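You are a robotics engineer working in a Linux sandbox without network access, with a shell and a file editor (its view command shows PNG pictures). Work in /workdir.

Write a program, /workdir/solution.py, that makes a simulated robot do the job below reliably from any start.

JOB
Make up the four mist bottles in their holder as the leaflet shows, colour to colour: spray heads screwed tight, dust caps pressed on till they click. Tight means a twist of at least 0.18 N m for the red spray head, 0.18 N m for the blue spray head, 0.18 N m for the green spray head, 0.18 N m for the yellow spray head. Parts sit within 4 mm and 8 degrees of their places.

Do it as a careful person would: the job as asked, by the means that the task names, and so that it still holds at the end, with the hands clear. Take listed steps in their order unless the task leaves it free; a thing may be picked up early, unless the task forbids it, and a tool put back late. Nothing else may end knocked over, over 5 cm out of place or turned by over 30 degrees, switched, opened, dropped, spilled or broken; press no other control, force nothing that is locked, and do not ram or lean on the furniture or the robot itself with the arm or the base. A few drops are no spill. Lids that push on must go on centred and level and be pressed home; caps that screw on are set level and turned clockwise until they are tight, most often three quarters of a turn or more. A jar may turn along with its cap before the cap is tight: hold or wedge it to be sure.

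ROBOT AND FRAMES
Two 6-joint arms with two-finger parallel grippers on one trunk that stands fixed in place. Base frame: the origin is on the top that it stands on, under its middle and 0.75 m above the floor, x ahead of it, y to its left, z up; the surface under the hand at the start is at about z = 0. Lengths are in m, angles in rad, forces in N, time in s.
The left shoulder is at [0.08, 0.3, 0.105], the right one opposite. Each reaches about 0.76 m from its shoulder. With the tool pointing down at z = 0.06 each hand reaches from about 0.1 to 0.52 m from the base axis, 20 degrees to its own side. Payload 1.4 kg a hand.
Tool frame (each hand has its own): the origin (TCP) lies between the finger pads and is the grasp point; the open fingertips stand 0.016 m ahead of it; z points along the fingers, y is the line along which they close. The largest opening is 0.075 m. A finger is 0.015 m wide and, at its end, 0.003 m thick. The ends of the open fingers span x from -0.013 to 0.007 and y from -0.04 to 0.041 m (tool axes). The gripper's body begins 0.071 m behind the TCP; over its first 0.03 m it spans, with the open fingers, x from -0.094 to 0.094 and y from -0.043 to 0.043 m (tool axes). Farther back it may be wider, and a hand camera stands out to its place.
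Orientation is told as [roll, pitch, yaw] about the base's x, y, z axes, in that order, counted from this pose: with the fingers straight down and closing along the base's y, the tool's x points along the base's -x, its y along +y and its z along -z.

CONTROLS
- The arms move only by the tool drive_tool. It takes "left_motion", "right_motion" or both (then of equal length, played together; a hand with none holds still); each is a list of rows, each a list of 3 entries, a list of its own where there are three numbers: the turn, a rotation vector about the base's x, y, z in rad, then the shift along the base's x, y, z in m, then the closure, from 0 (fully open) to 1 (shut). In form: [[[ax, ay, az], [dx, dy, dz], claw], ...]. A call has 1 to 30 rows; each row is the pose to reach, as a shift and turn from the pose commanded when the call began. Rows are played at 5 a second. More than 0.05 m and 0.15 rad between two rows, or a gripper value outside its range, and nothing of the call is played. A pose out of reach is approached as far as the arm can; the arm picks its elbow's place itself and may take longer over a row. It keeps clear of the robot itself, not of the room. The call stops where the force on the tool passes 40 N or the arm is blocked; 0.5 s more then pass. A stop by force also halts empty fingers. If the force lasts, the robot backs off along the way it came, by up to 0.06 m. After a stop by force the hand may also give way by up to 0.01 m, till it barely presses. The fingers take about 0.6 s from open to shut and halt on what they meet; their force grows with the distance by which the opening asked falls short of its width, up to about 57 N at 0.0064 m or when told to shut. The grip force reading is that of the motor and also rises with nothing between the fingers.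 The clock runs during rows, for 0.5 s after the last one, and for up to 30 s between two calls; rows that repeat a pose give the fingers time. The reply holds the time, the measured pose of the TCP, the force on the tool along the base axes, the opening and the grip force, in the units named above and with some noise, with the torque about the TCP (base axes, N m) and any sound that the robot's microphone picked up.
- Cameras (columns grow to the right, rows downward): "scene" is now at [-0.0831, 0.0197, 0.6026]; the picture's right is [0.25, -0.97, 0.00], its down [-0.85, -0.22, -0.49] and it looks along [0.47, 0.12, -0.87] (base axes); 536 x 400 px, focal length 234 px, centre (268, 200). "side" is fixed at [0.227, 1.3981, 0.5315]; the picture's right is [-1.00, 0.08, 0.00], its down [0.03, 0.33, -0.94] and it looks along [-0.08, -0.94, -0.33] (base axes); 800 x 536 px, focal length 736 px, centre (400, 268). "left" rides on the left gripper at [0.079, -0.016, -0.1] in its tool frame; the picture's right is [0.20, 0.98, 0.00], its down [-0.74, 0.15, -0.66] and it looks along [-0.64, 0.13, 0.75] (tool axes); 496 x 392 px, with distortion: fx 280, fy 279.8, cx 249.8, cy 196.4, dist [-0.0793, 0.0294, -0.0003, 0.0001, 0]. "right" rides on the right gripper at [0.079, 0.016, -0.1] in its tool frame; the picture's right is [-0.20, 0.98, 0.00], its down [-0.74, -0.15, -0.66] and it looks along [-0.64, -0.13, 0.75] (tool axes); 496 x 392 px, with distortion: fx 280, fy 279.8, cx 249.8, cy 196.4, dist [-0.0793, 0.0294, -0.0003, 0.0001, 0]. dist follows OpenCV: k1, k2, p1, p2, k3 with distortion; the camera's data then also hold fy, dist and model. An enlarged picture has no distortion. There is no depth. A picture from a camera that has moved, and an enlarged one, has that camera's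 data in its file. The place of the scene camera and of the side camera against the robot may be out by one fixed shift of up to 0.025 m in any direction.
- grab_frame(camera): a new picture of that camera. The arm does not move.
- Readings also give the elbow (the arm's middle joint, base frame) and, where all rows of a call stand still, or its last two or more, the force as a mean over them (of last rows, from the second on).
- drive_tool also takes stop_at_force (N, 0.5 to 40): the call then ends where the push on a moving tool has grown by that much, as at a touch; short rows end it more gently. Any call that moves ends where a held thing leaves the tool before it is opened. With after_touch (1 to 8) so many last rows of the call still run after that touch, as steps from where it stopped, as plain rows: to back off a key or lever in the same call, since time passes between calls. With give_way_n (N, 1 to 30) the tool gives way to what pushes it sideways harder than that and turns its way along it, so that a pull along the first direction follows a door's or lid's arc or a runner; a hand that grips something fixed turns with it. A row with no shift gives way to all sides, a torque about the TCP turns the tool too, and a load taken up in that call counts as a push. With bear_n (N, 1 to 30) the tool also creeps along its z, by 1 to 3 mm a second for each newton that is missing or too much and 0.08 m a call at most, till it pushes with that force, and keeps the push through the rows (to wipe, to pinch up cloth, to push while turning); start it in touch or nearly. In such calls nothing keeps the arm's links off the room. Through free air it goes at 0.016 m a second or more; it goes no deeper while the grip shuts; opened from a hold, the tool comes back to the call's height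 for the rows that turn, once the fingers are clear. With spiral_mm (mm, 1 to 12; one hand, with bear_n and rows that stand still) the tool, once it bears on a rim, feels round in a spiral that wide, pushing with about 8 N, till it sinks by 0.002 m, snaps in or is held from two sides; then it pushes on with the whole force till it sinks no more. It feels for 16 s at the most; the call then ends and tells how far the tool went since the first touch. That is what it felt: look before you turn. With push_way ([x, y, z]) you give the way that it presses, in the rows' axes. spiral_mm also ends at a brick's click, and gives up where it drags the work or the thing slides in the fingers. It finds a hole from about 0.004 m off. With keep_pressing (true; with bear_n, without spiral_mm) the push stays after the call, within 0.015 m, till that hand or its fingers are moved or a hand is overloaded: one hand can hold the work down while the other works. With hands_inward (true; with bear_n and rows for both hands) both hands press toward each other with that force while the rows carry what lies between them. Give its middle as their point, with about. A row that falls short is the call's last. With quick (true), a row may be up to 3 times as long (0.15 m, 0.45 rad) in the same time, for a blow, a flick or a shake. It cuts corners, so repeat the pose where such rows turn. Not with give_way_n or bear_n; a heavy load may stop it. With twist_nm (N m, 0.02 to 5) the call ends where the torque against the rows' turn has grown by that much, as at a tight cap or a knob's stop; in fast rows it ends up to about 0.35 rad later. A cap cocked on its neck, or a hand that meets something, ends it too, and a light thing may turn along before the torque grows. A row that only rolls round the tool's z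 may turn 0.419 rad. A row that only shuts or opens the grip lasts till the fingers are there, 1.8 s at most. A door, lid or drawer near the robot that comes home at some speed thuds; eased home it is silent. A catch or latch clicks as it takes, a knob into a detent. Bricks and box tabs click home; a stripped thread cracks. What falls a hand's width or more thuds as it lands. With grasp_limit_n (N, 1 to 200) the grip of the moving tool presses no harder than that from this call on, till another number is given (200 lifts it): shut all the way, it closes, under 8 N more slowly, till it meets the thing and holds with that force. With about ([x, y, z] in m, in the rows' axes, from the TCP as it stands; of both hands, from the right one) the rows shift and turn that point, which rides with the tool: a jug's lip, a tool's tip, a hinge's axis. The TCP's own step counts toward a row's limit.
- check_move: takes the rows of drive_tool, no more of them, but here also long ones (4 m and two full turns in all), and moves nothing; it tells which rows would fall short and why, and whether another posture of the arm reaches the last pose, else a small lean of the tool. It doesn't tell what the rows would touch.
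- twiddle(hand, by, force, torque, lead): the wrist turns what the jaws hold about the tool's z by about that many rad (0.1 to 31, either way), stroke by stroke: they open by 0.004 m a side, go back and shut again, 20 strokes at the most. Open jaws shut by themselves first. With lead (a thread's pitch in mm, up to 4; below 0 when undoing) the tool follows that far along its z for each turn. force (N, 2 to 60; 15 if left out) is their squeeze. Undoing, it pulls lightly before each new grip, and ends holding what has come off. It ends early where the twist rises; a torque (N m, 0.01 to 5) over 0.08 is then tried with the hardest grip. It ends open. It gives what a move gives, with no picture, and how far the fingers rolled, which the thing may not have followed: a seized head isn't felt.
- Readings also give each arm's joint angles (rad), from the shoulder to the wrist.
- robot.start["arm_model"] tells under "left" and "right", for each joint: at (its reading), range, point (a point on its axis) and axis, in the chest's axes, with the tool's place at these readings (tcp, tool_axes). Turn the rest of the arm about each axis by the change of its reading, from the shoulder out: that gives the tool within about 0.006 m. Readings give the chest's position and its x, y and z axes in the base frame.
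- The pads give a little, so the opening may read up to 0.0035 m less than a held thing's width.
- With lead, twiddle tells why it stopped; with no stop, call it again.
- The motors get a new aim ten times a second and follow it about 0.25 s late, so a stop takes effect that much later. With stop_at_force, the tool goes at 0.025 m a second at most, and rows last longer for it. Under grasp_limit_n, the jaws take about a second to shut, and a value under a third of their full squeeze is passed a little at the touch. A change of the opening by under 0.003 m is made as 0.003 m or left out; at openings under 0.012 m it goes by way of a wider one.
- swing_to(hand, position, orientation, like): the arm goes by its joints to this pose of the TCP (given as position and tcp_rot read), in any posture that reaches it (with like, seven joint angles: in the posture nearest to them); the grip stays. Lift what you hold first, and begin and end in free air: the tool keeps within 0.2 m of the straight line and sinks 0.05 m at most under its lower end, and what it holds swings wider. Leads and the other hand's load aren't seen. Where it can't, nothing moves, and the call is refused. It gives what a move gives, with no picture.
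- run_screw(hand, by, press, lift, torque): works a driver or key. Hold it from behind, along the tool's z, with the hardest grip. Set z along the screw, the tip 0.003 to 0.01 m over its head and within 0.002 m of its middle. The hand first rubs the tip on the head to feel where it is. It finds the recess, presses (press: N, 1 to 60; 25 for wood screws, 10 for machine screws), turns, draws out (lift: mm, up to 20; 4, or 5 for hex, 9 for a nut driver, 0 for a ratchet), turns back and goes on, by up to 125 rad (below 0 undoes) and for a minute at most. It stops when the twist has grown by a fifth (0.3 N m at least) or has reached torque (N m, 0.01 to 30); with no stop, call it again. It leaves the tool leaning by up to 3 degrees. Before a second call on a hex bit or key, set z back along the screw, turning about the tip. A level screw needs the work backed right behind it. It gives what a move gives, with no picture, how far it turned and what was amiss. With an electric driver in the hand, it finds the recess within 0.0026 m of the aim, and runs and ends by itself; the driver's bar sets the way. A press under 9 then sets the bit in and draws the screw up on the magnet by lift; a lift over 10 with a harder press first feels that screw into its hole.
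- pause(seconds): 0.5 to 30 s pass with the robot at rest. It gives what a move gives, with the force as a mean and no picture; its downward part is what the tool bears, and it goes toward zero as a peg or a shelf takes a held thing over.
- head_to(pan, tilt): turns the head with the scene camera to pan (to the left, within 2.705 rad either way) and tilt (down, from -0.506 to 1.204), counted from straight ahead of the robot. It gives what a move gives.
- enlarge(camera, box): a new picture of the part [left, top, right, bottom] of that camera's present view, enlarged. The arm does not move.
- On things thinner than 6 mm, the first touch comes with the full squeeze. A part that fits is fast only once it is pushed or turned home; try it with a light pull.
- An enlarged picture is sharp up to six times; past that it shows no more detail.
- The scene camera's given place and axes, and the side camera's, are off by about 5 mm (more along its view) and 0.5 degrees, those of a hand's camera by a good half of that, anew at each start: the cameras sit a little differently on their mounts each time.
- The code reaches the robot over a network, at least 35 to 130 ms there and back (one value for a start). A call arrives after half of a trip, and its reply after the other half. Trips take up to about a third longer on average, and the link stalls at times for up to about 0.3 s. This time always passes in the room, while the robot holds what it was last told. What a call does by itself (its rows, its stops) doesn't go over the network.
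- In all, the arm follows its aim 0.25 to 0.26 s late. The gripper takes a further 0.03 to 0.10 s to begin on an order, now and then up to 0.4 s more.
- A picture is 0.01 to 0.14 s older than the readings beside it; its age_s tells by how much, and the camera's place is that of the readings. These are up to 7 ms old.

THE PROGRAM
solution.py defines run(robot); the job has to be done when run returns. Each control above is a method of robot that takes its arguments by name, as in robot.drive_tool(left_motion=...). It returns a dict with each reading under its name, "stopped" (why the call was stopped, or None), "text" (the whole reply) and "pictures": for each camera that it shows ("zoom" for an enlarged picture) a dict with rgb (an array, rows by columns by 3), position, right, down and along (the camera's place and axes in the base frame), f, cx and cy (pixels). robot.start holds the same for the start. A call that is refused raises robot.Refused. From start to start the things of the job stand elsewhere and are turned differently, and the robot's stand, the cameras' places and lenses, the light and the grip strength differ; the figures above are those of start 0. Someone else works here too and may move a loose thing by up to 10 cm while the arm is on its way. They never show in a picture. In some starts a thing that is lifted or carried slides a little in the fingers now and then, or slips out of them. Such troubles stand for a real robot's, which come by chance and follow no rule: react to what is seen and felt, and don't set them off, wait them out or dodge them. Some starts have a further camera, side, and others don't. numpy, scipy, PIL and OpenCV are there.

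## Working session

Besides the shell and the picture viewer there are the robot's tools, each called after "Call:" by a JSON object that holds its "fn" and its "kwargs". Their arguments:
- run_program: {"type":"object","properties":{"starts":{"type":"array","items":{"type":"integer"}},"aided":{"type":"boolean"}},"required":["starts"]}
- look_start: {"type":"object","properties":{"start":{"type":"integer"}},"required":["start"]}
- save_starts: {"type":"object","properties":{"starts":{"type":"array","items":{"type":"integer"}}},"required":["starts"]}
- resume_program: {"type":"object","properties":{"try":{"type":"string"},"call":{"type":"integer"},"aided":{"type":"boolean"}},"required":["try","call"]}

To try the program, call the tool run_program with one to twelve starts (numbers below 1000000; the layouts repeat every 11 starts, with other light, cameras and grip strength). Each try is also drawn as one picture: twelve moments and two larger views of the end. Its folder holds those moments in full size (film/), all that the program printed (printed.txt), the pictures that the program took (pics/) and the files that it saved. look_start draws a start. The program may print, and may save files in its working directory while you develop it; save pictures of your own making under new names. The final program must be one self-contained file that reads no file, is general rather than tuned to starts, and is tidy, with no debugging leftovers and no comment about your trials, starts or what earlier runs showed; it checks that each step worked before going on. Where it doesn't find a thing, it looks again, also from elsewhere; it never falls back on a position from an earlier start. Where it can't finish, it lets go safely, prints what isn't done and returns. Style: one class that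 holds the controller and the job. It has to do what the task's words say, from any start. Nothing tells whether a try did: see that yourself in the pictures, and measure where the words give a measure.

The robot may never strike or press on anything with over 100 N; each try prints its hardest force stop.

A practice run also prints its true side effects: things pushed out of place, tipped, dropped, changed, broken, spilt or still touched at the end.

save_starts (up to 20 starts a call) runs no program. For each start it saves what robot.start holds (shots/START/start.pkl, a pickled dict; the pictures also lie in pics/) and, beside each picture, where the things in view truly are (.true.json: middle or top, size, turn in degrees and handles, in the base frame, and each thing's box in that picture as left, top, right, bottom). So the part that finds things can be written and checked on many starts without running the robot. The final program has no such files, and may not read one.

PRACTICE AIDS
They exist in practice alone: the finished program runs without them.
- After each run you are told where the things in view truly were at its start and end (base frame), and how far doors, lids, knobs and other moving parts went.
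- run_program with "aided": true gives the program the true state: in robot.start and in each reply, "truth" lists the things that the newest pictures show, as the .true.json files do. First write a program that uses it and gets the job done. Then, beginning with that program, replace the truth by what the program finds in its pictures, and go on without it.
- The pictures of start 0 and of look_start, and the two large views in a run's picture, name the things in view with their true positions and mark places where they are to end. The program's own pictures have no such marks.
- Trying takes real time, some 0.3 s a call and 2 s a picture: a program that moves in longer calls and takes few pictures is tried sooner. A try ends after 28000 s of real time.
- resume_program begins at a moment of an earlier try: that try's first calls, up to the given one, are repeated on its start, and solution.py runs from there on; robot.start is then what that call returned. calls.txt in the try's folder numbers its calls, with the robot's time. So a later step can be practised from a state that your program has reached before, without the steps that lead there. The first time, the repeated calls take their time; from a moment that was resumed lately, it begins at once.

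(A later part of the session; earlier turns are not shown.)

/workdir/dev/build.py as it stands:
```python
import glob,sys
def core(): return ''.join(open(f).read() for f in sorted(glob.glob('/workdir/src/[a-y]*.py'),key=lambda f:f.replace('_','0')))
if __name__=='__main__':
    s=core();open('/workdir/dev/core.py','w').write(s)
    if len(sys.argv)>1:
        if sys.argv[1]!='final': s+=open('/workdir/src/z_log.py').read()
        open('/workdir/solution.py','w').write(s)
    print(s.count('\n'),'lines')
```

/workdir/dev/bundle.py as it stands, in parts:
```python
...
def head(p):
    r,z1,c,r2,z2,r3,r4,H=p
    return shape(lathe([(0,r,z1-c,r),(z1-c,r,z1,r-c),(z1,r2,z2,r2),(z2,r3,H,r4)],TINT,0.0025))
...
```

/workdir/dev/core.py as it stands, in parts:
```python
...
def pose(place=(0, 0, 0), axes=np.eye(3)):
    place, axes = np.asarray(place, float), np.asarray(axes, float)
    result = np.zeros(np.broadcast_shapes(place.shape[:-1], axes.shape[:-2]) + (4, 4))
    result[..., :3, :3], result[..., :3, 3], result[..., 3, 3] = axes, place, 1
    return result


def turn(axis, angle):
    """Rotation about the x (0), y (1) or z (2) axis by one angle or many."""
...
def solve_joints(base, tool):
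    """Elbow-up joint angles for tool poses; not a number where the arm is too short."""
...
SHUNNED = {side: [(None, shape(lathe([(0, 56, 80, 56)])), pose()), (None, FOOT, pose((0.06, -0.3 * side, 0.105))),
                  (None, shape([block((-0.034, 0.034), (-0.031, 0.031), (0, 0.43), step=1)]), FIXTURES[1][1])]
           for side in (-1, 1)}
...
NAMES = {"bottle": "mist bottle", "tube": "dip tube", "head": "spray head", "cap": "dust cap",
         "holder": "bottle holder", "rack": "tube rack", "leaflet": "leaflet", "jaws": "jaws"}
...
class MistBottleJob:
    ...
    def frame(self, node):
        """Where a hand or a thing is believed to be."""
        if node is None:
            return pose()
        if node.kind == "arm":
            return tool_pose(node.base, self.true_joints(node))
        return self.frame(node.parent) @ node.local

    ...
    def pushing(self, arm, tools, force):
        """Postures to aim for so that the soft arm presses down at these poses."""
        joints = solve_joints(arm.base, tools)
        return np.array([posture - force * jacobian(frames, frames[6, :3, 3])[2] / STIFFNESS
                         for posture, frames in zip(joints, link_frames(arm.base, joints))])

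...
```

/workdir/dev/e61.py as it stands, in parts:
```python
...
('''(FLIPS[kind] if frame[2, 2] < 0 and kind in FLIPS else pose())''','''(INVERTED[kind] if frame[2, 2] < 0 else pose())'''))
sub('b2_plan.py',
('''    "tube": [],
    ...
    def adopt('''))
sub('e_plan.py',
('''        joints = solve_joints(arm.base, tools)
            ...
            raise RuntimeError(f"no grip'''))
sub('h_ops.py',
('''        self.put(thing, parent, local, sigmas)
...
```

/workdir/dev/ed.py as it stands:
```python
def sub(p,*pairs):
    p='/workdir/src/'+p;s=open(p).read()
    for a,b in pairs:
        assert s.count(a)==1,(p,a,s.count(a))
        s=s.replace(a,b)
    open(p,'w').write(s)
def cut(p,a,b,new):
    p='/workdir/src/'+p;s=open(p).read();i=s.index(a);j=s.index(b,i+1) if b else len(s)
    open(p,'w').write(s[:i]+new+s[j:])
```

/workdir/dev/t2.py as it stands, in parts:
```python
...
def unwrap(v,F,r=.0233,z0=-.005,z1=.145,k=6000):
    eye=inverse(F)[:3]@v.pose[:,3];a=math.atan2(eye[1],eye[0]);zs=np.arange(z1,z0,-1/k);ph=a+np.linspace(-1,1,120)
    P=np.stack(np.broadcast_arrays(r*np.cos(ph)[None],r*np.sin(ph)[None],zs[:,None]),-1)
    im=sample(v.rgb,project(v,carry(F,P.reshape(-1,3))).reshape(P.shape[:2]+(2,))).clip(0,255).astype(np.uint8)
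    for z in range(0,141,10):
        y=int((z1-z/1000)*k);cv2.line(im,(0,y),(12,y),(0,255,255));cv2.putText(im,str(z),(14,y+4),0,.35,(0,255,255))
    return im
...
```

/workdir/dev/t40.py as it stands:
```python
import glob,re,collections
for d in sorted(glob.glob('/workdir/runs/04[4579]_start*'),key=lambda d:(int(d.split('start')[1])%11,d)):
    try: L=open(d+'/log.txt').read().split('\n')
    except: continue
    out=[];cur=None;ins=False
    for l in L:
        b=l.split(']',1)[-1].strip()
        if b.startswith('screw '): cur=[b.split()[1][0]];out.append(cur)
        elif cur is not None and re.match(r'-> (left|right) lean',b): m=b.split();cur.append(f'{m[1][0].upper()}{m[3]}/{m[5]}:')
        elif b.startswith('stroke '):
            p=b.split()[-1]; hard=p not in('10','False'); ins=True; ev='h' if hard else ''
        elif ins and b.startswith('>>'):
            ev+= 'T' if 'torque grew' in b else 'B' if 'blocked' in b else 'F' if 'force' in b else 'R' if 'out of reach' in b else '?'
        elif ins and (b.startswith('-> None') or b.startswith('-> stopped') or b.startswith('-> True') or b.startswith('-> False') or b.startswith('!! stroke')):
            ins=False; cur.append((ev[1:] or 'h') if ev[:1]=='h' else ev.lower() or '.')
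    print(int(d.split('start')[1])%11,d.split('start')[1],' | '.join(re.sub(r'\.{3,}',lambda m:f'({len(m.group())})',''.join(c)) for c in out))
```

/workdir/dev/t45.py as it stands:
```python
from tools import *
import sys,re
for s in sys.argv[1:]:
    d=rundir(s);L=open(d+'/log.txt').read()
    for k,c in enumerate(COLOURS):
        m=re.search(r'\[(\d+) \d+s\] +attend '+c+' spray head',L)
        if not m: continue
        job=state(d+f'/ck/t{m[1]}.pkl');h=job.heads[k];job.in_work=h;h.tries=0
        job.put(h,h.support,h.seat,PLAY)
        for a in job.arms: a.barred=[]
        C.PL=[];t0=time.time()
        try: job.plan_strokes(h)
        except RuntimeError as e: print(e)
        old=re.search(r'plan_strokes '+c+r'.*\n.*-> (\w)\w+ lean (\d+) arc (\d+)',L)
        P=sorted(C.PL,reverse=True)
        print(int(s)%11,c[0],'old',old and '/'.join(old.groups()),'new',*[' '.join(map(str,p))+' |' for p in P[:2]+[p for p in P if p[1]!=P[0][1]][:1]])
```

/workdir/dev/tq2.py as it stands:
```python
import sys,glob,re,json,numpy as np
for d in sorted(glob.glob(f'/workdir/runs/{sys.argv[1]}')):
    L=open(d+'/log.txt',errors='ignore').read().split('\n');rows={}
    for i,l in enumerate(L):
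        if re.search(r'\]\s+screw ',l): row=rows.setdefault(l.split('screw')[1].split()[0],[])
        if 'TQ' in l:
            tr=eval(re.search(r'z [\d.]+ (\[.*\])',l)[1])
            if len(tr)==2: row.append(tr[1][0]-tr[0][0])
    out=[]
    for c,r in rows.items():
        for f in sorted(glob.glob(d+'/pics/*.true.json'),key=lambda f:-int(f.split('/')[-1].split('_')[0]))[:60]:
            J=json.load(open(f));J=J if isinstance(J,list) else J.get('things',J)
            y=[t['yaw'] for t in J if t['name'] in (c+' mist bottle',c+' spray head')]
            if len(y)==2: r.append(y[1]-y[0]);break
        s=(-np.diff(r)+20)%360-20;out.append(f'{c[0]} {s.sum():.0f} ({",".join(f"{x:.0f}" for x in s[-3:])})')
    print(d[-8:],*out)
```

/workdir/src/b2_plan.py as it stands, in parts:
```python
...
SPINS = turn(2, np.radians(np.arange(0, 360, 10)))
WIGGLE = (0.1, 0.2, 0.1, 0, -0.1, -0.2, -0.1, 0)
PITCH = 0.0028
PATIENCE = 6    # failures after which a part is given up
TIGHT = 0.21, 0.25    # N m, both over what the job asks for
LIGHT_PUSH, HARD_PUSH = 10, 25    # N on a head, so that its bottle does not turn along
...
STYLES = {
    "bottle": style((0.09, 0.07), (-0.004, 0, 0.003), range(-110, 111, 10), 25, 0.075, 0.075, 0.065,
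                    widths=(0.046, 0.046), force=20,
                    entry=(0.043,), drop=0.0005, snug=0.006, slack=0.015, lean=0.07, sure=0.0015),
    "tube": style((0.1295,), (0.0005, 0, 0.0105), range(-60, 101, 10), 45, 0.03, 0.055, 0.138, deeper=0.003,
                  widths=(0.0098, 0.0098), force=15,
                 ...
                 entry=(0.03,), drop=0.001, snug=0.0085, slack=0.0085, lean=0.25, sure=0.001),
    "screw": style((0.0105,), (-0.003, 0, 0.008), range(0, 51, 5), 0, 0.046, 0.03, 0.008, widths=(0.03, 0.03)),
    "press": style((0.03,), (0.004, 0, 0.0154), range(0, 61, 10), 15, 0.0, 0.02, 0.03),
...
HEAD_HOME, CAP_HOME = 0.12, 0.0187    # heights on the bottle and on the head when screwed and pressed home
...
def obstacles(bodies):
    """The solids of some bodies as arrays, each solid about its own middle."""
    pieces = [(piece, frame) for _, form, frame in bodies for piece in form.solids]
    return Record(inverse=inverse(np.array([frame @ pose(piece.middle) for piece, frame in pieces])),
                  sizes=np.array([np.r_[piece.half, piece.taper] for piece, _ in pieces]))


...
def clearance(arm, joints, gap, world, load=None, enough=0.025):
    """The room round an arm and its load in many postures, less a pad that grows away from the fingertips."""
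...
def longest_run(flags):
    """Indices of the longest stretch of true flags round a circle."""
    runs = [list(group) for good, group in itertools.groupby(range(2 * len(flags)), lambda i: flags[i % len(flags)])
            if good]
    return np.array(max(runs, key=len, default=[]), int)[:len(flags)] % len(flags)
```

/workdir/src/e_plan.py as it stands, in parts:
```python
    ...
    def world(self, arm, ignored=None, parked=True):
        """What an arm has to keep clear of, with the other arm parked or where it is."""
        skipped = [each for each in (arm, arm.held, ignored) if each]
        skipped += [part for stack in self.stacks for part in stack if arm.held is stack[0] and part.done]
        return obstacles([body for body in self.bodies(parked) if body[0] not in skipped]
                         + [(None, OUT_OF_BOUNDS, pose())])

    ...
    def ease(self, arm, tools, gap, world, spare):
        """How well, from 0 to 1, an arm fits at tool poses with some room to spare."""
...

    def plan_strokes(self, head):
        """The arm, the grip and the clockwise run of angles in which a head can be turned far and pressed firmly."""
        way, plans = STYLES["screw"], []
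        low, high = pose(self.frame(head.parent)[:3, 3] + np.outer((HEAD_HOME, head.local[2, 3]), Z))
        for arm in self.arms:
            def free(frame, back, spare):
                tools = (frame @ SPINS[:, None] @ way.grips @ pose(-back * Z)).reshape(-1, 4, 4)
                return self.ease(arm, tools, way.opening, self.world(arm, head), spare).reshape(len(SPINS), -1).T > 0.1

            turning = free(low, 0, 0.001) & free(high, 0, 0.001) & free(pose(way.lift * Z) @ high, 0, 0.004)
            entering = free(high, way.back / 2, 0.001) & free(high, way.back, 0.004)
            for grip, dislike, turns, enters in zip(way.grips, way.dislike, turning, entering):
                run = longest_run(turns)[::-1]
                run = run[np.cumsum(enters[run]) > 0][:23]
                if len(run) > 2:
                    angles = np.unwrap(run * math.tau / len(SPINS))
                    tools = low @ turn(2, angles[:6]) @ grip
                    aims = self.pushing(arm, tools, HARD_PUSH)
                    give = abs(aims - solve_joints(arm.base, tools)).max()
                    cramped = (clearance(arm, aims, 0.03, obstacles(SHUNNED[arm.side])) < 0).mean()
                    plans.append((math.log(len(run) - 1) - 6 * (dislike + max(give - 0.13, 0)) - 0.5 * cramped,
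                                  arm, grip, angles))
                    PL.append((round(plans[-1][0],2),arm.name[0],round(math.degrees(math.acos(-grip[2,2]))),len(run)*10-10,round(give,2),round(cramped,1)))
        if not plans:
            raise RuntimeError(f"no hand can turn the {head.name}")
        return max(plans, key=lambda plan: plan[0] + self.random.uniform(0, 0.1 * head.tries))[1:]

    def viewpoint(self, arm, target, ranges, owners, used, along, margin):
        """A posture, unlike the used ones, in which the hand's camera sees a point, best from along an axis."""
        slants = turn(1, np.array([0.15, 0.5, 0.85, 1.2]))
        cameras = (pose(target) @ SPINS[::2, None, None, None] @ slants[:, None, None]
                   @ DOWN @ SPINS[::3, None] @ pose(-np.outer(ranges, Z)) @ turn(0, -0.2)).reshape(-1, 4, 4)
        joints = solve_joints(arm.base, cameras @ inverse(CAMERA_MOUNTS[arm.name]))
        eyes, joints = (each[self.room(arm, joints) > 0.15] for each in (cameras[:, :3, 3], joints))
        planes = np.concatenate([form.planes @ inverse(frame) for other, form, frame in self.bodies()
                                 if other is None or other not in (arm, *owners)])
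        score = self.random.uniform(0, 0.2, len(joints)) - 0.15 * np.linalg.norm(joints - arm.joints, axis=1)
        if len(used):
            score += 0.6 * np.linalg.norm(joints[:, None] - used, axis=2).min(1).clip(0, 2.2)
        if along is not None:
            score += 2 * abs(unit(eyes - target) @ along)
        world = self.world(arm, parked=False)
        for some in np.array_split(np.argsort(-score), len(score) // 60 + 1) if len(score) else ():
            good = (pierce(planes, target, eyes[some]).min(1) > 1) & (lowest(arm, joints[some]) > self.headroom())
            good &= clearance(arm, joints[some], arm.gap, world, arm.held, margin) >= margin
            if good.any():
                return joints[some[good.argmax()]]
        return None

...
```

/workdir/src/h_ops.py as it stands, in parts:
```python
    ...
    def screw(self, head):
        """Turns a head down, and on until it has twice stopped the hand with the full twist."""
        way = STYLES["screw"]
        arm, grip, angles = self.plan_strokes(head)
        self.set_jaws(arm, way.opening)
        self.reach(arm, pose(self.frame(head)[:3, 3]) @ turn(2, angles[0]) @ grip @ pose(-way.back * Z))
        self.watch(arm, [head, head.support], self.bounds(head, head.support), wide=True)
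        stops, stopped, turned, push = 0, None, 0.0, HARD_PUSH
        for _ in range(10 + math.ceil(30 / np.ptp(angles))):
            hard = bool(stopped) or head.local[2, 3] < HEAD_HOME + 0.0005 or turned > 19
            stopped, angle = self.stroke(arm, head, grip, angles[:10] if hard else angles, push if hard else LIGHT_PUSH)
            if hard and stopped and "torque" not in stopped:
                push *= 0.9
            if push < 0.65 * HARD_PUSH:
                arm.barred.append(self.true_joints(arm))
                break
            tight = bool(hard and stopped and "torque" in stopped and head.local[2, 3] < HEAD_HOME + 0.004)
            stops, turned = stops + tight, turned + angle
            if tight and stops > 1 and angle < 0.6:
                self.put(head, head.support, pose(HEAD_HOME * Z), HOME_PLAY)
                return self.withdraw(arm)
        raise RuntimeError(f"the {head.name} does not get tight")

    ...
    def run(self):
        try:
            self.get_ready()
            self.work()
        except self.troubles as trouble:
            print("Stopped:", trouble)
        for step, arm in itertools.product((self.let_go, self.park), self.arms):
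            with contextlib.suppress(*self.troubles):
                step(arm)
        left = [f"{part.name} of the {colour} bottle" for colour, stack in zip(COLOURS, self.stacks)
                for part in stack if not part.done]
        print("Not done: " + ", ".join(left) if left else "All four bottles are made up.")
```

```bash
cd /workdir/dev; export PYTHONPATH=$PYTHONPATH:/workdir/dev:/workdir OPENBLAS_NUM_THREADS=1; cat > /tmp/e5.py <<'EOF'
from ed import *
cut('e_plan.py','    def plan_strokes','    def viewpoint','''    def plan_strokes(self, head):
        """How a head can be turned far and pressed firmly: an arm, a grip, clockwise angles and a pose to come from."""
        way, plans = STYLES["screw"], []
        low, high = pose(self.frame(head.parent)[:3, 3] + np.outer((HEAD_HOME, head.local[2, 3]), Z))

        def merits(arm, frame, back, spare):
            tools = (frame @ SPINS @ way.grips[:, None] @ pose(-back * Z)).reshape(-1, 4, 4)
            return self.ease(arm, tools, way.opening, self.world(arm, head), spare).reshape(-1, len(SPINS))

        for arm in self.arms:
            turning = np.minimum(merits(arm, low, 0, 0.001), merits(arm, pose(way.lift * Z) @ high, 0, 0.004))
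            entering = np.minimum(merits(arm, high, way.back / 2, 0.001), merits(arm, high, way.back, 0.004)) > 0.1
            for index, grip in enumerate(way.grips):
                run, entries = longest_run(turning[index] > 0.1)[::-1], entering[index:index + 3]
                starts = np.flatnonzero(entries.any(0)[run[:-2]])
                if not len(starts):
                    continue
                run = run[starts[abs(starts - (len(run) - LONGEST_RUN) / 2).argmin()]:][:LONGEST_RUN]
                angles = np.unwrap(run * math.tau / len(SPINS))
                entry = turn(2, angles[0]) @ way.grips[index + entries[:, run[0]].argmax()] @ pose(-way.back * Z)
                tools = low @ turn(2, angles[:6]) @ grip
                aims = self.pushing(arm, tools, HARD_PUSH)
                give = abs(aims - solve_joints(arm.base, tools)).max()
                cramped = (clearance(arm, aims, 0.03, obstacles(SHUNNED[arm.side])) < 0).mean()
                worth = math.log(len(run) - 1) + 0.5 * turning[index, run].mean() - 0.7 * cramped
                plans.append((worth - 6 * (way.dislike[index] + max(give - 0.13, 0)), arm, grip, angles, entry))
                PL.append((round(plans[-1][0],2),arm.name[0],round(math.degrees(math.acos(-grip[2,2]))),len(run)*10-10,round(give,2),round(cramped,1),round(turning[index, run].mean(),1)))
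        if not plans:
            raise RuntimeError(f"no hand can turn the {head.name}")
        return max(plans, key=lambda plan: plan[0] + self.random.uniform(0, 0.1 * head.tries))[1:]

''')
sub('b2_plan.py',('range(0, 51, 5), 0, 0.046, 0.03, 0.008,','range(0, 51, 5), 13, 0.046, 0.03, 0.008,'),
('PITCH = 0.0028\n','PITCH = 0.0028\nLONGEST_RUN = 14    # of those spins in one stroke of screwing\n'))
sub('h_ops.py',('arm, grip, angles = self.plan_strokes(head)','arm, grip, angles, entry = self.plan_strokes(head)'),
('pose(self.frame(head)[:3, 3]) @ turn(2, angles[0]) @ grip @ pose(-way.back * Z))','pose(self.frame(head)[:3, 3]) @ entry)'))
EOF
python /tmp/e5.py; python build.py; sed -i "s/P\[:2\]+\[p for p in P if p\[1\]!=P\[0\]\[1\]\]\[:1\]/P[:3 if P[0][3]<130 else 1]/" t45.py; python t45.py 98 87 100 99 103 > /tmp/o1.txt 2>&1 & python t45.py 96 101 102 104 105 106 97 > /tmp/o2.txt 2>&1; wait; cat /tmp/o1.txt /tmp/o2.txt | cut -c1-150
```

```text
2215 lines
10 r old r/50/60 new 1.48 l 20 60 0.1 0.8 0.7 | 1.43 l 15 60 0.08 0.8 0.5 | 1.18 l 10 30 0.08 0.0 0.2 |
10 b old l/20/80 new 2.91 l 15 120 0.08 0.0 0.9 | 2.86 l 20 120 0.1 0.0 0.9 | 2.84 l 10 120 0.08 0.0 0.8 |
10 g old l/20/110 new 3.01 l 15 130 0.08 0.0 0.9 |
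10 y old l/25/110 new 2.97 l 15 130 0.1 0.0 0.9 |
1 r old r/20/60 new 2.81 r 15 110 0.08 0.0 0.9 | 2.75 r 10 110 0.08 0.0 0.8 | 2.54 r 5 110 0.07 0.0 0.5 |
1 b old r/20/110 new 3.03 r 15 130 0.08 0.0 1.0 |
1 g old r/15/120 new 3.03 r 15 130 0.08 0.0 1.0 |
1 y old r/20/110 new 3.01 r 15 130 0.11 0.0 0.9 |
0 r old l/15/100 new 3.01 l 15 130 0.08 0.0 0.9 |
0 b old l/20/110 new 3.02 l 15 130 0.09 0.0 1.0 |
0 g old l/20/110 new 3.01 l 15 130 0.1 0.0 0.9 |
0 y old l/20/90 new 2.93 l 20 130 0.11 0.0 0.9 |
8 r old l/20/110 new 3.01 r 15 130 0.1 0.0 0.9 |
8 b old r/20/120 new 3.03 r 15 130 0.09 0.0 1.0 |
8 g old r/20/120 new 3.0 r 15 130 0.08 0.0 0.9 |
8 y old r/20/110 new 3.03 r 15 130 0.08 0.0 1.0 |
2 r old r/20/120 new 3.03 r 15 130 0.08 0.0 1.0 |
2 b old r/15/110 new 3.03 r 15 130 0.08 0.0 1.0 |
2 g old r/15/100 new 3.02 r 15 130 0.08 0.0 1.0 |
2 y old r/20/110 new 3.02 r 15 130 0.08 0.0 1.0 |
3 r old l/20/100 new 3.02 l 15 130 0.08 0.0 0.9 |
3 b old l/15/100 new 3.01 l 15 130 0.08 0.0 0.9 |
3 g old l/15/110 new 3.03 l 15 130 0.08 0.0 1.0 |
3 y old l/20/110 new 3.02 l 15 130 0.1 0.0 1.0 |
5 r old l/20/130 new 3.02 l 15 130 0.1 0.0 1.0 |
5 b old l/20/140 new 3.03 l 15 130 0.08 0.0 1.0 |
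5 g old l/15/130 new 3.03 l 15 130 0.08 0.0 1.0 |
5 y old l/15/130 new 3.02 l 15 130 0.08 0.0 1.0 |
6 r old r/20/90 new 2.96 r 15 130 0.11 0.0 0.8 |
6 b old r/25/100 new 2.83 r 20 120 0.12 0.0 0.8 | 2.67 r 25 120 0.15 0.0 0.9 | 2.56 l 25 110 0.15 0.0 0.9 |
6 g old l/20/90 new 2.86 l 20 120 0.11 0.0 0.9 | 2.79 l 25 130 0.15 0.0 0.9 | 2.79 l 15 110 0.11 0.0 0.8 |
6 y old l/20/100 new 3.0 l 15 130 0.1 0.0 0.9 |
7 r old l/20/130 new 3.03 l 15 130 0.08 0.0 1.0 |
7 b old l/15/110 new 3.02 l 15 130 0.08 0.0 1.0 |
7 g old l/15/110 new 3.02 l 15 130 0.08 0.0 1.0 |
7 y old l/15/120 new 3.02 l 15 130 0.08 0.0 1.0 |
9 r old l/15/120 new 3.03 l 15 130 0.09 0.0 1.0 |
9 b old l/15/120 new 3.03 l 15 130 0.08 0.0 1.0 |
9 g old l/20/120 new 3.03 l 15 130 0.08 0.0 1.0 |
9 y old l/20/120 new 3.02 l 15 130 0.08 0.0 1.0 |
```

```bash
cd /workdir/dev; export PYTHONPATH=$PYTHONPATH:/workdir/dev:/workdir; cat > /tmp/e6.py <<'EOF'
from ed import *
import re
s=open('/workdir/src/e_plan.py').read();s=re.sub(r' +PL\.append.*\n','',s);open('/workdir/src/e_plan.py','w').write(s)
sub('h_ops.py',('''f"{part.name} of the {colour} bottle" for''','''f"{NAMES[part.kind]} ({colour})" for'''))
EOF
python /tmp/e6.py; grep -c "PL\." ../src/e_plan.py; echo '{"do":"job.run()","maxfail":12}' > opts.json; python build.py dev
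```

```text
0
2406 lines
```

Call:
{"fn": "run_program", "kwargs": {"starts": [120,131,122,123,125,127,128,132], "aided": true}}

```text
start 120: the program ran to its end; ended at 2657 s after 1840 calls; force stops 2, the hardest at 40 N; side effects: none; picture: runs/056_start120/film.png
truly, at the start (base frame, m): bottle holder middle [0.286, 0.22, 0.02], turned -29.0 degrees; red mist bottle middle [0.524, 0.554, 0.068], turned -59.0 degrees; dip tube middle [0.269, -0.036, 0.077], turned -150.0 degrees; blue mist bottle middle [0.584, 0.412, 0.068], turned 35.0 degrees; dip tube middle [0.228, -0.06, 0.077], turned -150.0 degrees; green mist bottle middle [0.643, 0.582, 0.068], turned -65.0 degrees; dip tube middle [0.186, -0.085, 0.077], turned -150.0 degrees; yellow mist bottle middle [0.501, 0.272, 0.068], turned 123.0 degrees; dip tube middle [0.145, -0.109, 0.077], turned -150.0 degrees; red spray head middle [0.281, -0.198, 0.013], turned -39.0 degrees; red dust cap middle [0.035, 0.103, 0.012], turned 168.0 degrees; blue spray head middle [0.018, -0.158, 0.013], turned 130.0 degrees; blue dust cap middle [0.099, 0.122, 0.012], turned 127.0 degrees; green spray head middle [0.054, -0.085, 0.013], turned 56.0 degrees; green dust cap middle [0.32, -0.107, 0.012], turned -88.0 degrees; yellow spray head middle [0.132, 0.184, 0.013], turned -172.0 degrees
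truly, at the end (base frame, m): bottle holder middle [0.293, 0.224, 0.02], turned -30.0 degrees; red mist bottle middle [0.194, 0.28, 0.073], turned 178.0 degrees; dip tube middle [0.261, 0.241, 0.09], turned 136.0 degrees; blue mist bottle middle [0.26, 0.242, 0.073], turned -50.0 degrees; dip tube middle [0.195, 0.28, 0.09], turned 108.0 degrees; green mist bottle middle [0.328, 0.206, 0.073], turned -104.0 degrees; dip tube middle [0.395, 0.167, 0.09], turned -147.0 degrees; yellow mist bottle middle [0.394, 0.168, 0.073], turned 65.0 degrees; dip tube middle [0.328, 0.205, 0.09], turned -154.0 degrees; red spray head middle [0.194, 0.28, 0.147], turned -38.0 degrees; red dust cap middle [0.194, 0.28, 0.159], turned 148.0 degrees; blue spray head middle [0.26, 0.242, 0.147], turned -13.0 degrees; blue dust cap middle [0.26, 0.242, 0.159], turned 156.0 degrees; green spray head middle [0.328, 0.206, 0.147], turned -34.0 degrees; green dust cap middle [0.328, 0.206, 0.16], turned 122.0 degrees; yellow spray head middle [0.394, 0.168, 0.147], turned 63.0 degrees
All four bottles are made up.

start 131: the program ran to its end; ended at 2228 s after 1585 calls; force stops 0; side effects: none; picture: runs/056_start131/film.png
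truly, at the start (base frame, m): bottle holder middle [0.286, 0.22, 0.02], turned -29.0 degrees; red mist bottle middle [0.524, 0.554, 0.068], turned -59.0 degrees; dip tube middle [0.269, -0.036, 0.077], turned -150.0 degrees; blue mist bottle middle [0.584, 0.412, 0.068], turned 35.0 degrees; dip tube middle [0.228, -0.06, 0.077], turned -150.0 degrees; green mist bottle middle [0.643, 0.582, 0.068], turned -65.0 degrees; dip tube middle [0.186, -0.085, 0.077], turned -150.0 degrees; yellow mist bottle middle [0.501, 0.272, 0.068], turned 123.0 degrees; dip tube middle [0.145, -0.109, 0.077], turned -150.0 degrees; red spray head middle [0.281, -0.198, 0.013], turned -39.0 degrees; red dust cap middle [0.035, 0.103, 0.012], turned 168.0 degrees; blue spray head middle [0.018, -0.158, 0.013], turned 130.0 degrees; blue dust cap middle [0.099, 0.122, 0.012], turned 127.0 degrees; green spray head middle [0.054, -0.085, 0.013], turned 56.0 degrees; green dust cap middle [0.32, -0.107, 0.012], turned -88.0 degrees; yellow spray head middle [0.132, 0.184, 0.013], turned -172.0 degrees
truly, at the end (base frame, m): bottle holder middle [0.288, 0.219, 0.02], turned -29.0 degrees; red mist bottle middle [0.189, 0.275, 0.073], turned -150.0 degrees; dip tube middle [0.255, 0.237, 0.09], turned 89.0 degrees; blue mist bottle middle [0.255, 0.238, 0.073], turned -144.0 degrees; dip tube middle [0.19, 0.275, 0.09], turned 114.0 degrees; green mist bottle middle [0.322, 0.2, 0.073], turned -88.0 degrees; dip tube middle [0.389, 0.164, 0.09], turned -176.0 degrees; yellow mist bottle middle [0.389, 0.164, 0.073], turned 38.0 degrees; dip tube middle [0.323, 0.2, 0.09], turned -130.0 degrees; red spray head middle [0.189, 0.275, 0.147], turned 4.0 degrees; red dust cap middle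 [0.189, 0.275, 0.159], turned 130.0 degrees; blue spray head middle [0.255, 0.238, 0.147], turned -24.0 degrees; blue dust cap middle [0.255, 0.238, 0.159], turned 144.0 degrees; green spray head middle [0.322, 0.2, 0.147], turned -11.0 degrees; green dust cap middle [0.322, 0.2, 0.159], turned 126.0 degrees; yellow spray head middle [0.389, 0.164, 0.147], turned -40.0 degrees
All four bottles are made up.

start 122: the program ran to its end; ended at 2254 s after 1566 calls; force stops 2, the hardest at 40 N; side effects: none; picture: runs/056_start122/film.png
truly, at the start (base frame, m): bottle holder middle [0.282, -0.167, 0.02], turned 10.0 degrees; red mist bottle middle [0.159, -0.062, 0.068], turned -15.0 degrees; dip tube middle [0.369, -0.389, 0.077], turned -87.0 degrees; blue mist bottle middle [0.251, 0.257, 0.068], turned 1.0 degrees; dip tube middle [0.372, -0.437, 0.077], turned -87.0 degrees; green mist bottle middle [0.378, 0.07, 0.068], turned 14.0 degrees; dip tube middle [0.375, -0.485, 0.077], turned -87.0 degrees; yellow mist bottle middle [0.247, 0.167, 0.068], turned 8.0 degrees; dip tube middle [0.378, -0.533, 0.077], turned -87.0 degrees; red spray head middle [0.281, -0.479, 0.013], turned 87.0 degrees; red dust cap middle [0.281, -0.546, 0.012], turned 173.0 degrees; blue spray head middle [0.077, -0.587, 0.013], turned -102.0 degrees; blue dust cap middle [0.272, -0.65, 0.012], turned -162.0 degrees; green spray head middle [0.236, -0.294, 0.013], turned -119.0 degrees; green dust cap middle [0.229, -0.383, 0.012], turned -112.0 degrees; yellow spray head middle [0.498, -0.497, 0.013], turned -48.0 degrees
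truly, at the end (base frame, m): bottle holder middle [0.282, -0.166, 0.02], turned 9.0 degrees; red mist bottle middle [0.17, -0.183, 0.073], turned -102.0 degrees; dip tube middle [0.32, -0.158, 0.09], turned -138.0 degrees; blue mist bottle middle [0.245, -0.171, 0.073], turned -149.0 degrees; dip tube middle [0.396, -0.146, 0.09], turned -90.0 degrees; green mist bottle middle [0.32, -0.158, 0.073], turned -140.0 degrees; yellow mist bottle middle [0.396, -0.146, 0.073], turned -123.0 degrees; dip tube middle [0.171, -0.183, 0.09], turned -172.0 degrees; red spray head middle [0.17, -0.183, 0.147], turned -176.0 degrees; red dust cap middle [0.17, -0.183, 0.159], turned 16.0 degrees; blue spray head middle [0.245, -0.171, 0.147], turned 39.0 degrees; blue dust cap middle [0.245, -0.171, 0.159], turned 165.0 degrees; green spray head middle [0.32, -0.158, 0.147], turned -26.0 degrees; green dust cap middle [0.32, -0.158, 0.159], turned 160.0 degrees; yellow spray head middle [0.396, -0.146, 0.147], turned 4.0 degrees; yellow dust cap middle [0.396, -0.146, 0.159], turned 161.0 degrees
All four bottles are made up.

start 123: the program ran to its end; ended at 2251 s after 1481 calls; force stops 0; side effects: none; picture: runs/056_start123/film.png
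truly, at the start (base frame, m): bottle holder middle [0.285, -0.228, 0.02], turned -85.0 degrees; red mist bottle middle [0.125, -0.094, 0.068], turned 108.0 degrees; dip tube middle [0.351, -0.504, 0.077], turned -93.0 degrees; blue mist bottle middle [0.246, 0.053, 0.068], turned -77.0 degrees; dip tube middle [0.348, -0.552, 0.077], turned -93.0 degrees; green mist bottle middle [0.082, 0.093, 0.068], turned -55.0 degrees; dip tube middle [0.346, -0.6, 0.077], turned -93.0 degrees; yellow mist bottle middle [0.129, 0.022, 0.023], turned 2.0 degrees; dip tube middle [0.343, -0.648, 0.077], turned -93.0 degrees; red spray head middle [0.428, -0.611, 0.013], turned -129.0 degrees; red dust cap middle [0.202, -0.399, 0.012], turned -11.0 degrees; blue spray head middle [0.195, -0.633, 0.013], turned 9.0 degrees; blue dust cap middle [0.142, -0.189, 0.012], turned 95.0 degrees; green spray head middle [0.359, -0.738, 0.013], turned 146.0 degrees; green dust cap middle [0.208, -0.536, 0.012], turned -168.0 degrees; yellow spray head middle [0.1, -0.441, 0.013], turned -132.0 degrees
truly, at the end (base frame, m): bottle holder middle [0.286, -0.228, 0.02], turned -85.0 degrees; red mist bottle middle [0.276, -0.113, 0.073], turned 11.0 degrees; dip tube middle [0.277, -0.113, 0.09], turned -71.0 degrees; blue mist bottle middle [0.283, -0.19, 0.073], turned -150.0 degrees; dip tube middle [0.284, -0.19, 0.09], turned -72.0 degrees; green mist bottle middle [0.29, -0.265, 0.073], turned -166.0 degrees; dip tube middle [0.291, -0.266, 0.09], turned -101.0 degrees; yellow mist bottle middle [0.297, -0.341, 0.073], turned 47.0 degrees; dip tube middle [0.296, -0.341, 0.09], turned -125.0 degrees; red spray head middle [0.276, -0.113, 0.147], turned -121.0 degrees; red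 dust cap middle [0.276, -0.113, 0.159], turned 110.0 degrees; blue spray head middle [0.283, -0.19, 0.147], turned -67.0 degrees; blue dust cap middle [0.283, -0.19, 0.159], turned 99.0 degrees; green spray head middle [0.29, -0.265, 0.147], turned -62.0 degrees; green dust cap middle [0.29, -0.265, 0.159], turned 71.0 degrees; yellow spray head middle [0.297, -0.341, 0.147], turned -28.0 degrees
All four bottles are made up.

start 125: the program ran to its end; ended at 2529 s after 1782 calls; force stops 3, the hardest at 40 N; side effects: none; picture: runs/056_start125/film.png
truly, at the start (base frame, m): bottle holder middle [0.274, 0.053, 0.02], turned -89.0 degrees; red mist bottle middle [0.236, 0.256, 0.068], turned 88.0 degrees; dip tube middle [0.359, -0.231, 0.077], turned -92.0 degrees; blue mist bottle middle [0.406, 0.037, 0.068], turned 10.0 degrees; dip tube middle [0.357, -0.279, 0.077], turned -92.0 degrees; green mist bottle middle [0.188, 0.425, 0.068], turned -2.0 degrees; dip tube middle [0.356, -0.327, 0.077], turned -92.0 degrees; yellow mist bottle middle [0.138, 0.102, 0.068], turned 103.0 degrees; dip tube middle [0.355, -0.375, 0.077], turned -92.0 degrees; red spray head middle [0.367, -0.142, 0.013], turned -163.0 degrees; red dust cap middle [0.246, -0.158, 0.012], turned -141.0 degrees; blue spray head middle [0.461, -0.207, 0.013], turned -106.0 degrees; blue dust cap middle [0.044, -0.141, 0.012], turned 169.0 degrees; green spray head middle [0.144, 0.029, 0.013], turned -70.0 degrees; green dust cap middle [0.166, -0.341, 0.012], turned 113.0 degrees; yellow spray head middle [0.412, -0.055, 0.013], turned -74.0 degrees
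truly, at the end (base frame, m): bottle holder middle [0.275, 0.053, 0.02], turned -90.0 degrees; red mist bottle middle [0.277, 0.166, 0.073], turned -18.0 degrees; dip tube middle [0.276, 0.016, 0.09], turned -173.0 degrees; blue mist bottle middle [0.277, 0.091, 0.073], turned -63.0 degrees; dip tube middle [0.278, 0.166, 0.09], turned -90.0 degrees; green mist bottle middle [0.276, 0.016, 0.073], turned 180.0 degrees; dip tube middle [0.277, 0.091, 0.09], turned -119.0 degrees; yellow mist bottle middle [0.277, -0.061, 0.073], turned 51.0 degrees; dip tube middle [0.276, -0.06, 0.09], turned -77.0 degrees; red spray head middle [0.277, 0.166, 0.147], turned -12.0 degrees; red dust cap middle [0.277, 0.166, 0.159], turned 9.0 degrees; blue spray head middle [0.277, 0.091, 0.147], turned -77.0 degrees; blue dust cap middle [0.277, 0.091, 0.159], turned 126.0 degrees; green spray head middle [0.276, 0.016, 0.147], turned -98.0 degrees; green dust cap middle [0.276, 0.016, 0.159], turned 180.0 degrees; yellow spray head middle [0.277, -0.061, 0.147], turned 0.0 degrees
All four bottles are made up.

start 127: the program ran to its end; ended at 2196 s after 1529 calls; force stops 1, the hardest at 40 N; side effects: none; picture: runs/056_start127/film.png
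truly, at the start (base frame, m): bottle holder middle [0.361, 0.022, 0.02], turned 97.0 degrees; red mist bottle middle [0.223, 0.397, 0.068], turned -138.0 degrees; dip tube middle [0.381, -0.288, 0.077], turned -98.0 degrees; blue mist bottle middle [0.135, 0.037, 0.068], turned -118.0 degrees; dip tube middle [0.375, -0.336, 0.077], turned -98.0 degrees; green mist bottle middle [0.355, 0.25, 0.068], turned 53.0 degrees; dip tube middle [0.369, -0.383, 0.077], turned -98.0 degrees; yellow mist bottle middle [0.2, 0.125, 0.068], turned 179.0 degrees; dip tube middle [0.362, -0.431, 0.077], turned -98.0 degrees; red spray head middle [0.26, -0.172, 0.013], turned -180.0 degrees; red dust cap middle [0.293, -0.411, 0.012], turned 136.0 degrees; blue spray head middle [0.154, -0.226, 0.013], turned -77.0 degrees; blue dust cap middle [0.092, -0.033, 0.012], turned 102.0 degrees; green spray head middle [0.346, -0.216, 0.013], turned 35.0 degrees; green dust cap middle [0.136, -0.391, 0.012], turned 33.0 degrees; yellow spray head middle [0.486, -0.251, 0.013], turned -119.0 degrees
truly, at the end (base frame, m): bottle holder middle [0.363, 0.023, 0.02], turned 96.0 degrees; red mist bottle middle [0.374, -0.09, 0.073], turned 69.0 degrees; dip tube middle [0.375, -0.09, 0.09], turned -136.0 degrees; blue mist bottle middle [0.368, -0.014, 0.073], turned -142.0 degrees; dip tube middle [0.368, -0.013, 0.09], turned -103.0 degrees; green mist bottle middle [0.36, 0.061, 0.073], turned -35.0 degrees; dip tube middle [0.36, 0.061, 0.09], turned -98.0 degrees; yellow mist bottle middle [0.352, 0.135, 0.073], turned 140.0 degrees; dip tube middle [0.351, 0.135, 0.09], turned -85.0 degrees; red spray head middle [0.374, -0.09, 0.147], turned -3.0 degrees; red dust cap middle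 [0.374, -0.09, 0.159], turned 76.0 degrees; blue spray head middle [0.368, -0.014, 0.147], turned -62.0 degrees; blue dust cap middle [0.368, -0.014, 0.159], turned 81.0 degrees; green spray head middle [0.36, 0.061, 0.147], turned -20.0 degrees; green dust cap middle [0.36, 0.061, 0.159], turned 122.0 degrees; yellow spray head middle [0.352, 0.135, 0.147], turned -36.0 degrees
All four bottles are made up.

start 128: the program ran to its end; ended at 2037 s after 1391 calls; force stops 0; side effects: none; picture: runs/056_start128/film.png
truly, at the start (base frame, m): bottle holder middle [0.287, 0.288, 0.02], turned -92.0 degrees; red mist bottle middle [0.332, 0.682, 0.068], turned -36.0 degrees; dip tube middle [0.427, -0.003, 0.077], turned -87.0 degrees; blue mist bottle middle [0.299, 0.536, 0.068], turned -126.0 degrees; dip tube middle [0.429, -0.051, 0.077], turned -87.0 degrees; green mist bottle middle [0.09, 0.497, 0.068], turned 141.0 degrees; dip tube middle [0.431, -0.099, 0.077], turned -87.0 degrees; yellow mist bottle middle [0.203, 0.399, 0.068], turned -90.0 degrees; dip tube middle [0.433, -0.147, 0.077], turned -87.0 degrees; red spray head middle [0.189, 0.146, 0.013], turned 56.0 degrees; red dust cap middle [0.384, 0.126, 0.012], turned -23.0 degrees; blue spray head middle [0.134, -0.217, 0.013], turned -47.0 degrees; blue dust cap middle [0.38, 0.25, 0.012], turned 177.0 degrees; green spray head middle [0.096, 0.118, 0.013], turned -43.0 degrees; green dust cap middle [0.247, 0.053, 0.012], turned -166.0 degrees; yellow spray head middle [0.117, -0.005, 0.013], turned -21.0 degrees
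truly, at the end (base frame, m): bottle holder middle [0.288, 0.288, 0.02], turned -93.0 degrees; red mist bottle middle [0.295, 0.402, 0.073], turned -126.0 degrees; dip tube middle [0.295, 0.403, 0.09], turned -59.0 degrees; blue mist bottle middle [0.29, 0.325, 0.073], turned 175.0 degrees; dip tube middle [0.291, 0.325, 0.09], turned -65.0 degrees; green mist bottle middle [0.287, 0.25, 0.073], turned -101.0 degrees; dip tube middle [0.283, 0.173, 0.09], turned -124.0 degrees; yellow mist bottle middle [0.284, 0.173, 0.073], turned 56.0 degrees; red spray head middle [0.295, 0.402, 0.147], turned -60.0 degrees; red dust cap middle [0.295, 0.402, 0.159], turned 82.0 degrees; blue spray head middle [0.29, 0.325, 0.147], turned -97.0 degrees; blue dust cap middle [0.29, 0.325, 0.159], turned 102.0 degrees; green spray head middle [0.287, 0.25, 0.147], turned -30.0 degrees; green dust cap middle [0.287, 0.25, 0.159], turned 120.0 degrees; yellow spray head middle [0.284, 0.173, 0.147], turned -94.0 degrees; yellow dust cap middle [0.284, 0.173, 0.159], turned 90.0 degrees
All four bottles are made up.

start 132: the program ran to its end; ended at 2109 s after 1479 calls; force stops 0; side effects: none; picture: runs/056_start132/film.png
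truly, at the start (base frame, m): bottle holder middle [0.321, 0.141, 0.02], turned -90.0 degrees; red mist bottle middle [0.12, 0.133, 0.068], turned -8.0 degrees; dip tube middle [0.404, -0.169, 0.077], turned -65.0 degrees; blue mist bottle middle [0.16, 0.603, 0.068], turned 49.0 degrees; dip tube middle [0.425, -0.212, 0.077], turned -65.0 degrees; green mist bottle middle [0.121, 0.4, 0.068], turned -137.0 degrees; dip tube middle [0.445, -0.256, 0.077], turned -65.0 degrees; yellow mist bottle middle [0.209, 0.262, 0.068], turned 36.0 degrees; dip tube middle [0.465, -0.299, 0.077], turned -65.0 degrees; red spray head middle [0.423, -0.023, 0.013], turned 131.0 degrees; red dust cap middle [0.244, -0.393, 0.012], turned 89.0 degrees; blue spray head middle [0.143, -0.389, 0.013], turned -119.0 degrees; blue dust cap middle [0.319, -0.331, 0.012], turned -140.0 degrees; green spray head middle [0.194, 0.025, 0.013], turned -9.0 degrees; green dust cap middle [0.26, -0.063, 0.012], turned 169.0 degrees; yellow spray head middle [0.161, -0.124, 0.013], turned 70.0 degrees
truly, at the end (base frame, m): bottle holder middle [0.322, 0.141, 0.02], turned -91.0 degrees; red mist bottle middle [0.324, 0.256, 0.073], turned -37.0 degrees; dip tube middle [0.322, 0.026, 0.09], turned -117.0 degrees; blue mist bottle middle [0.324, 0.179, 0.073], turned -170.0 degrees; dip tube middle [0.323, 0.102, 0.09], turned -64.0 degrees; green mist bottle middle [0.323, 0.102, 0.073], turned -131.0 degrees; dip tube middle [0.324, 0.179, 0.09], turned 174.0 degrees; yellow mist bottle middle [0.322, 0.027, 0.073], turned -59.0 degrees; dip tube middle [0.325, 0.255, 0.09], turned -107.0 degrees; red spray head middle [0.324, 0.256, 0.147], turned -87.0 degrees; red dust cap middle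 [0.324, 0.256, 0.16], turned 120.0 degrees; blue spray head middle [0.324, 0.179, 0.147], turned -85.0 degrees; blue dust cap middle [0.324, 0.179, 0.159], turned 112.0 degrees; green spray head middle [0.323, 0.102, 0.147], turned -52.0 degrees; green dust cap middle [0.323, 0.102, 0.16], turned 95.0 degrees; yellow spray head middle [0.322, 0.027, 0.147], turned 2.0 degrees
All four bottles are made up.
```

```bash
cd /workdir/dev; export PYTHONPATH=$PYTHONPATH:/workdir/dev:/workdir OPENBLAS_NUM_THREADS=1; sed -i "s/04\[4579\]_start/056_start/" t40.py; python t40.py; python tq2.py '056_*' | cut -c1-200; python ev.py 056 | cut -c1-220 | head -50; grep -h "real " ../runs/056*/log.txt
```

```text
0 132 rL15/130:(9)TT | bL15/130:(9)TT | gL15/130:(9)TT | yL15/130:(9)TT
1 122 rR15/110:(10)FFThT | bR15/130:(9)TT | gR15/130:(9)TT | yR15/130:(9)TT
2 123 rR15/130:(9)TT | gR15/130:(9)TT | yR15/130:(9)TT | bR15/130:(8)hTT
4 125 rL15/130:(9)FTT | bL15/130:(9)TFFT | gR15/130:(9)TT | yR15/130:(9)TT
6 127 rR15/130:(9)TT | bR20/120:(9)hTT | gL20/120:(10)TFT | yL15/130:(9)TT
7 128 rL15/130:(9)TT | bL15/130:(8)hTT | gL15/130:(8)hTT | yL15/130:(9)TT
10 120 rL20/60:(19)FRRRRRTRRT | bL15/130:(9)FTT | gL15/130:(9)TT | yL20/130:(9)TT
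10 131 rL20/60:(19)RRRRTRT | bL15/130:(9)hTT | gL15/130:(9)TT | yL15/130:(9)TT
start120 r 1153 (0,0,1) b 1153 (110,37,3) g 1153 (125,116,38) y 1146 (127,115,21)
start122 r 1155 (0,12,57) b 1153 (122,110,43) g 1154 (126,107,42) y 1153 (126,111,37)
start123 r 1153 (125,104,48) g 1152 (126,110,41) y 1156 (125,121,33) b 1151 (127,85,62)
start125 r 1153 (117,29,0) b 1152 (26,0,-1) g 1153 (126,120,26) y 1149 (127,117,32)
start127 r 1154 (124,115,47) b 1154 (113,85,28) g 1148 (103,0,-1) y 1153 (127,120,27)
start128 r 1153 (126,107,37) b 1151 (125,87,64) g 1144 (126,83,58) y 1153 (122,117,34)
start131 r 1150 (16,1,0) b 1153 (115,35,0) g 1150 (125,116,28) y 1153 (124,118,31)
start132 r 1154 (126,108,40) b 1154 (126,104,46) g 1147 (125,117,24) y 1154 (126,106,45)
056_start120 OK | 206 bbo does not go onto its seat | 844 F40 | 852 REACH x7 | 1104 F40
056_start122 OK | 588 F40 x2
056_start123 OK | 698 the held thing left the tool; the commanded pose i | 698  (left hand):held thing lefttool;commanded pose is nowmeasur | 1105 find bhe
056_start125 OK | 580 F40 | 733 bhe does not go onto its seat | 867 REACH | 1032 F40 x2 | 1660 gca is not | 1703 find gca
056_start127 OK | 1086 F40
056_start128 OK | 1237 bca is not | 1333 find bca
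056_start131 OK | 666 REACH x6
056_start132 OK | 
[1841 2654s]  real 3243.043404340744 cpu 153.465110552
[1567 2253s]  real 2970.2164108753204 cpu 129.581869796
[1482 2251s]  real 2659.586825609207 cpu 141.333792457
[1783 2526s]  real 2976.8620507717133 cpu 173.497288096
[1530 2195s]  real 2655.8960201740265 cpu 119.329205054
[1392 2035s]  real 2544.6802179813385 cpu 131.248648325
[1586 2226s]  real 2862.9942996501923 cpu 127.660007758
[1480 2108s]  real 2665.644275903702 cpu 122.80479306
```

```bash
cd /workdir/dev; cat t11.py; python - <<'EOF'
import pickle,glob,json,numpy as np,os
print(sorted(map(int,os.listdir('/workdir/shots')))[:40])
EOF
```

```text
import os;os.environ['OPENBLAS_NUM_THREADS']='1'
from tools import *
import re,sys,traceback
def setq(job,arm,q): arm.joints=q-job.joint_errors(arm,q)
def go(job,arm,tool):
    q=solve_joints(arm.base,tool);r=job.route(arm,q);setq(job,arm,q);return len(r)
def sim(s):
    T0=time.process_time()
    job=state(min(glob.glob(f'/workdir/runs/04[45]_start{s}/ck/t*.pkl'),key=lambda f:int(f.split('/t')[-1][:-4])))
    for a in job.arms: setq(job,a,PARK.copy());a.barred=[]
    job.desk=ConvexHull(np.vstack([job.bounds(t) for t in job.things if t.known]+[carry(f,o.corners) for o,f in FIXTURES[2:]])[:,:2]).equations
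    job.stacks=list(map(list,job.stacks));print('== start',s,'layout',s%11)
    while part:=job.next_part():
        if part.kind=='tube' and not any(t.done for t in job.tubes): job.share_out_tubes();part=job.next_part()
        t0=time.process_time();out=[];way=STYLES[part.kind]
        try:
            for k in range(3):
                arm,way,grip=job.plan_pick(part,job.goal(part));part.way=way;sp=([STYLES[part.kind]]+SPARE_STYLES[part.kind]);sp=[x is way for x in sp].index(True);T=job.frame(part)@grip;setq(job,job.other(arm),PARK.copy());arm.gap=way.opening
                m=job.rate(arm,T[None],way,job.world(arm,part))[0]
                n=go(job,arm,pose(job.standoff(arm,T,part))@T);setq(job,arm,solve_joints(arm.base,T));job.hand_over(part,arm);arm.held=part;arm.gap=way.widths[0]
                setq(job,arm,solve_joints(arm.base,pose(way.lift*Z)@T))
                spin,merit=job.plan_place(arm,job.goal(part));merit*=sp==0;out.append(f'{arm.name[0]}{"*"*sp} L{math.degrees(math.asin(np.clip(part.local[0,2],-1,1))) if part.local[2,2]<0 else 180-math.degrees(math.asin(np.clip(part.local[0,2],-1,1))):.0f} {m:.2f}/{merit:.2f} r{n}')
                goal,par,loc=job.goal(part)@spin,part.support,part.seat@spin
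                if merit<.1:
                    rest=job.plan_rest(arm,job.goal(part));out.append(f'rest{rest.merit:.2f}')
                    if rest.merit>merit+.05:
                        spin,merit=job.plan_place(arm,rest.frame);goal=loc=rest.frame@spin;par=None
                if merit<=0: raise RuntimeError('no place')
                T=goal@inverse(part.local);out.append(f'r{go(job,arm,pose(way.lift*Z)@T)}')
                setq(job,arm,solve_joints(arm.base,pose(job.standoff(arm,T,part))@T));arm.held=None;arm.gap=way.opening;job.put(part,par,loc,.1*PLAY)
                if par: break
            else: raise RuntimeError('loop')
            if part.kind=='head':
                arm,grip,ang=job.plan_strokes(part);out.append(f'screw {arm.name[0]} lean{math.degrees(math.acos(-grip[2,2])):.0f} arc{np.degrees(np.ptp(ang)):.0f}');part.local[2,3]=HEAD_HOME
            if part.kind=='cap':
                arm,grip=job.plan_press(part);out.append(f'press {arm.name[0]} lean{math.degrees(math.acos(-grip[2,2])):.0f}')
            part.done=True
        except RuntimeError as e:
            out.append('!! '+str(e));part.tries+=3
            for a in job.arms:
                if a.held: a.held=None;job.put(part,part.support,part.seat,.1*PLAY);part.done=True
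                setq(job,a,PARK.copy())
        if any('*' in o or '!!' in o or 'r0' in o for o in out) or time.process_time()-t0>8 or any(float(x)<.25 for o in out for x in re.findall(r'(?: |rest)(0\.\d\d)',o)): print(f' {(part.colour or " ")[0]}{part.kind[:2]} {time.process_time()-t0:3.0f}s',*out,flush=True)
for s in sys.argv[1:]: t=time.process_time();sim(int(s));print("  cpu",round(time.process_time()-t))
[0, 1, 2, 3, 4, 5, 6, 7, 8, 9, 10, 11, 12, 13, 14, 15, 16, 17, 18, 19, 20, 21, 22, 23, 24, 25, 26, 27, 28, 29, 30, 44, 45, 46, 49]
```

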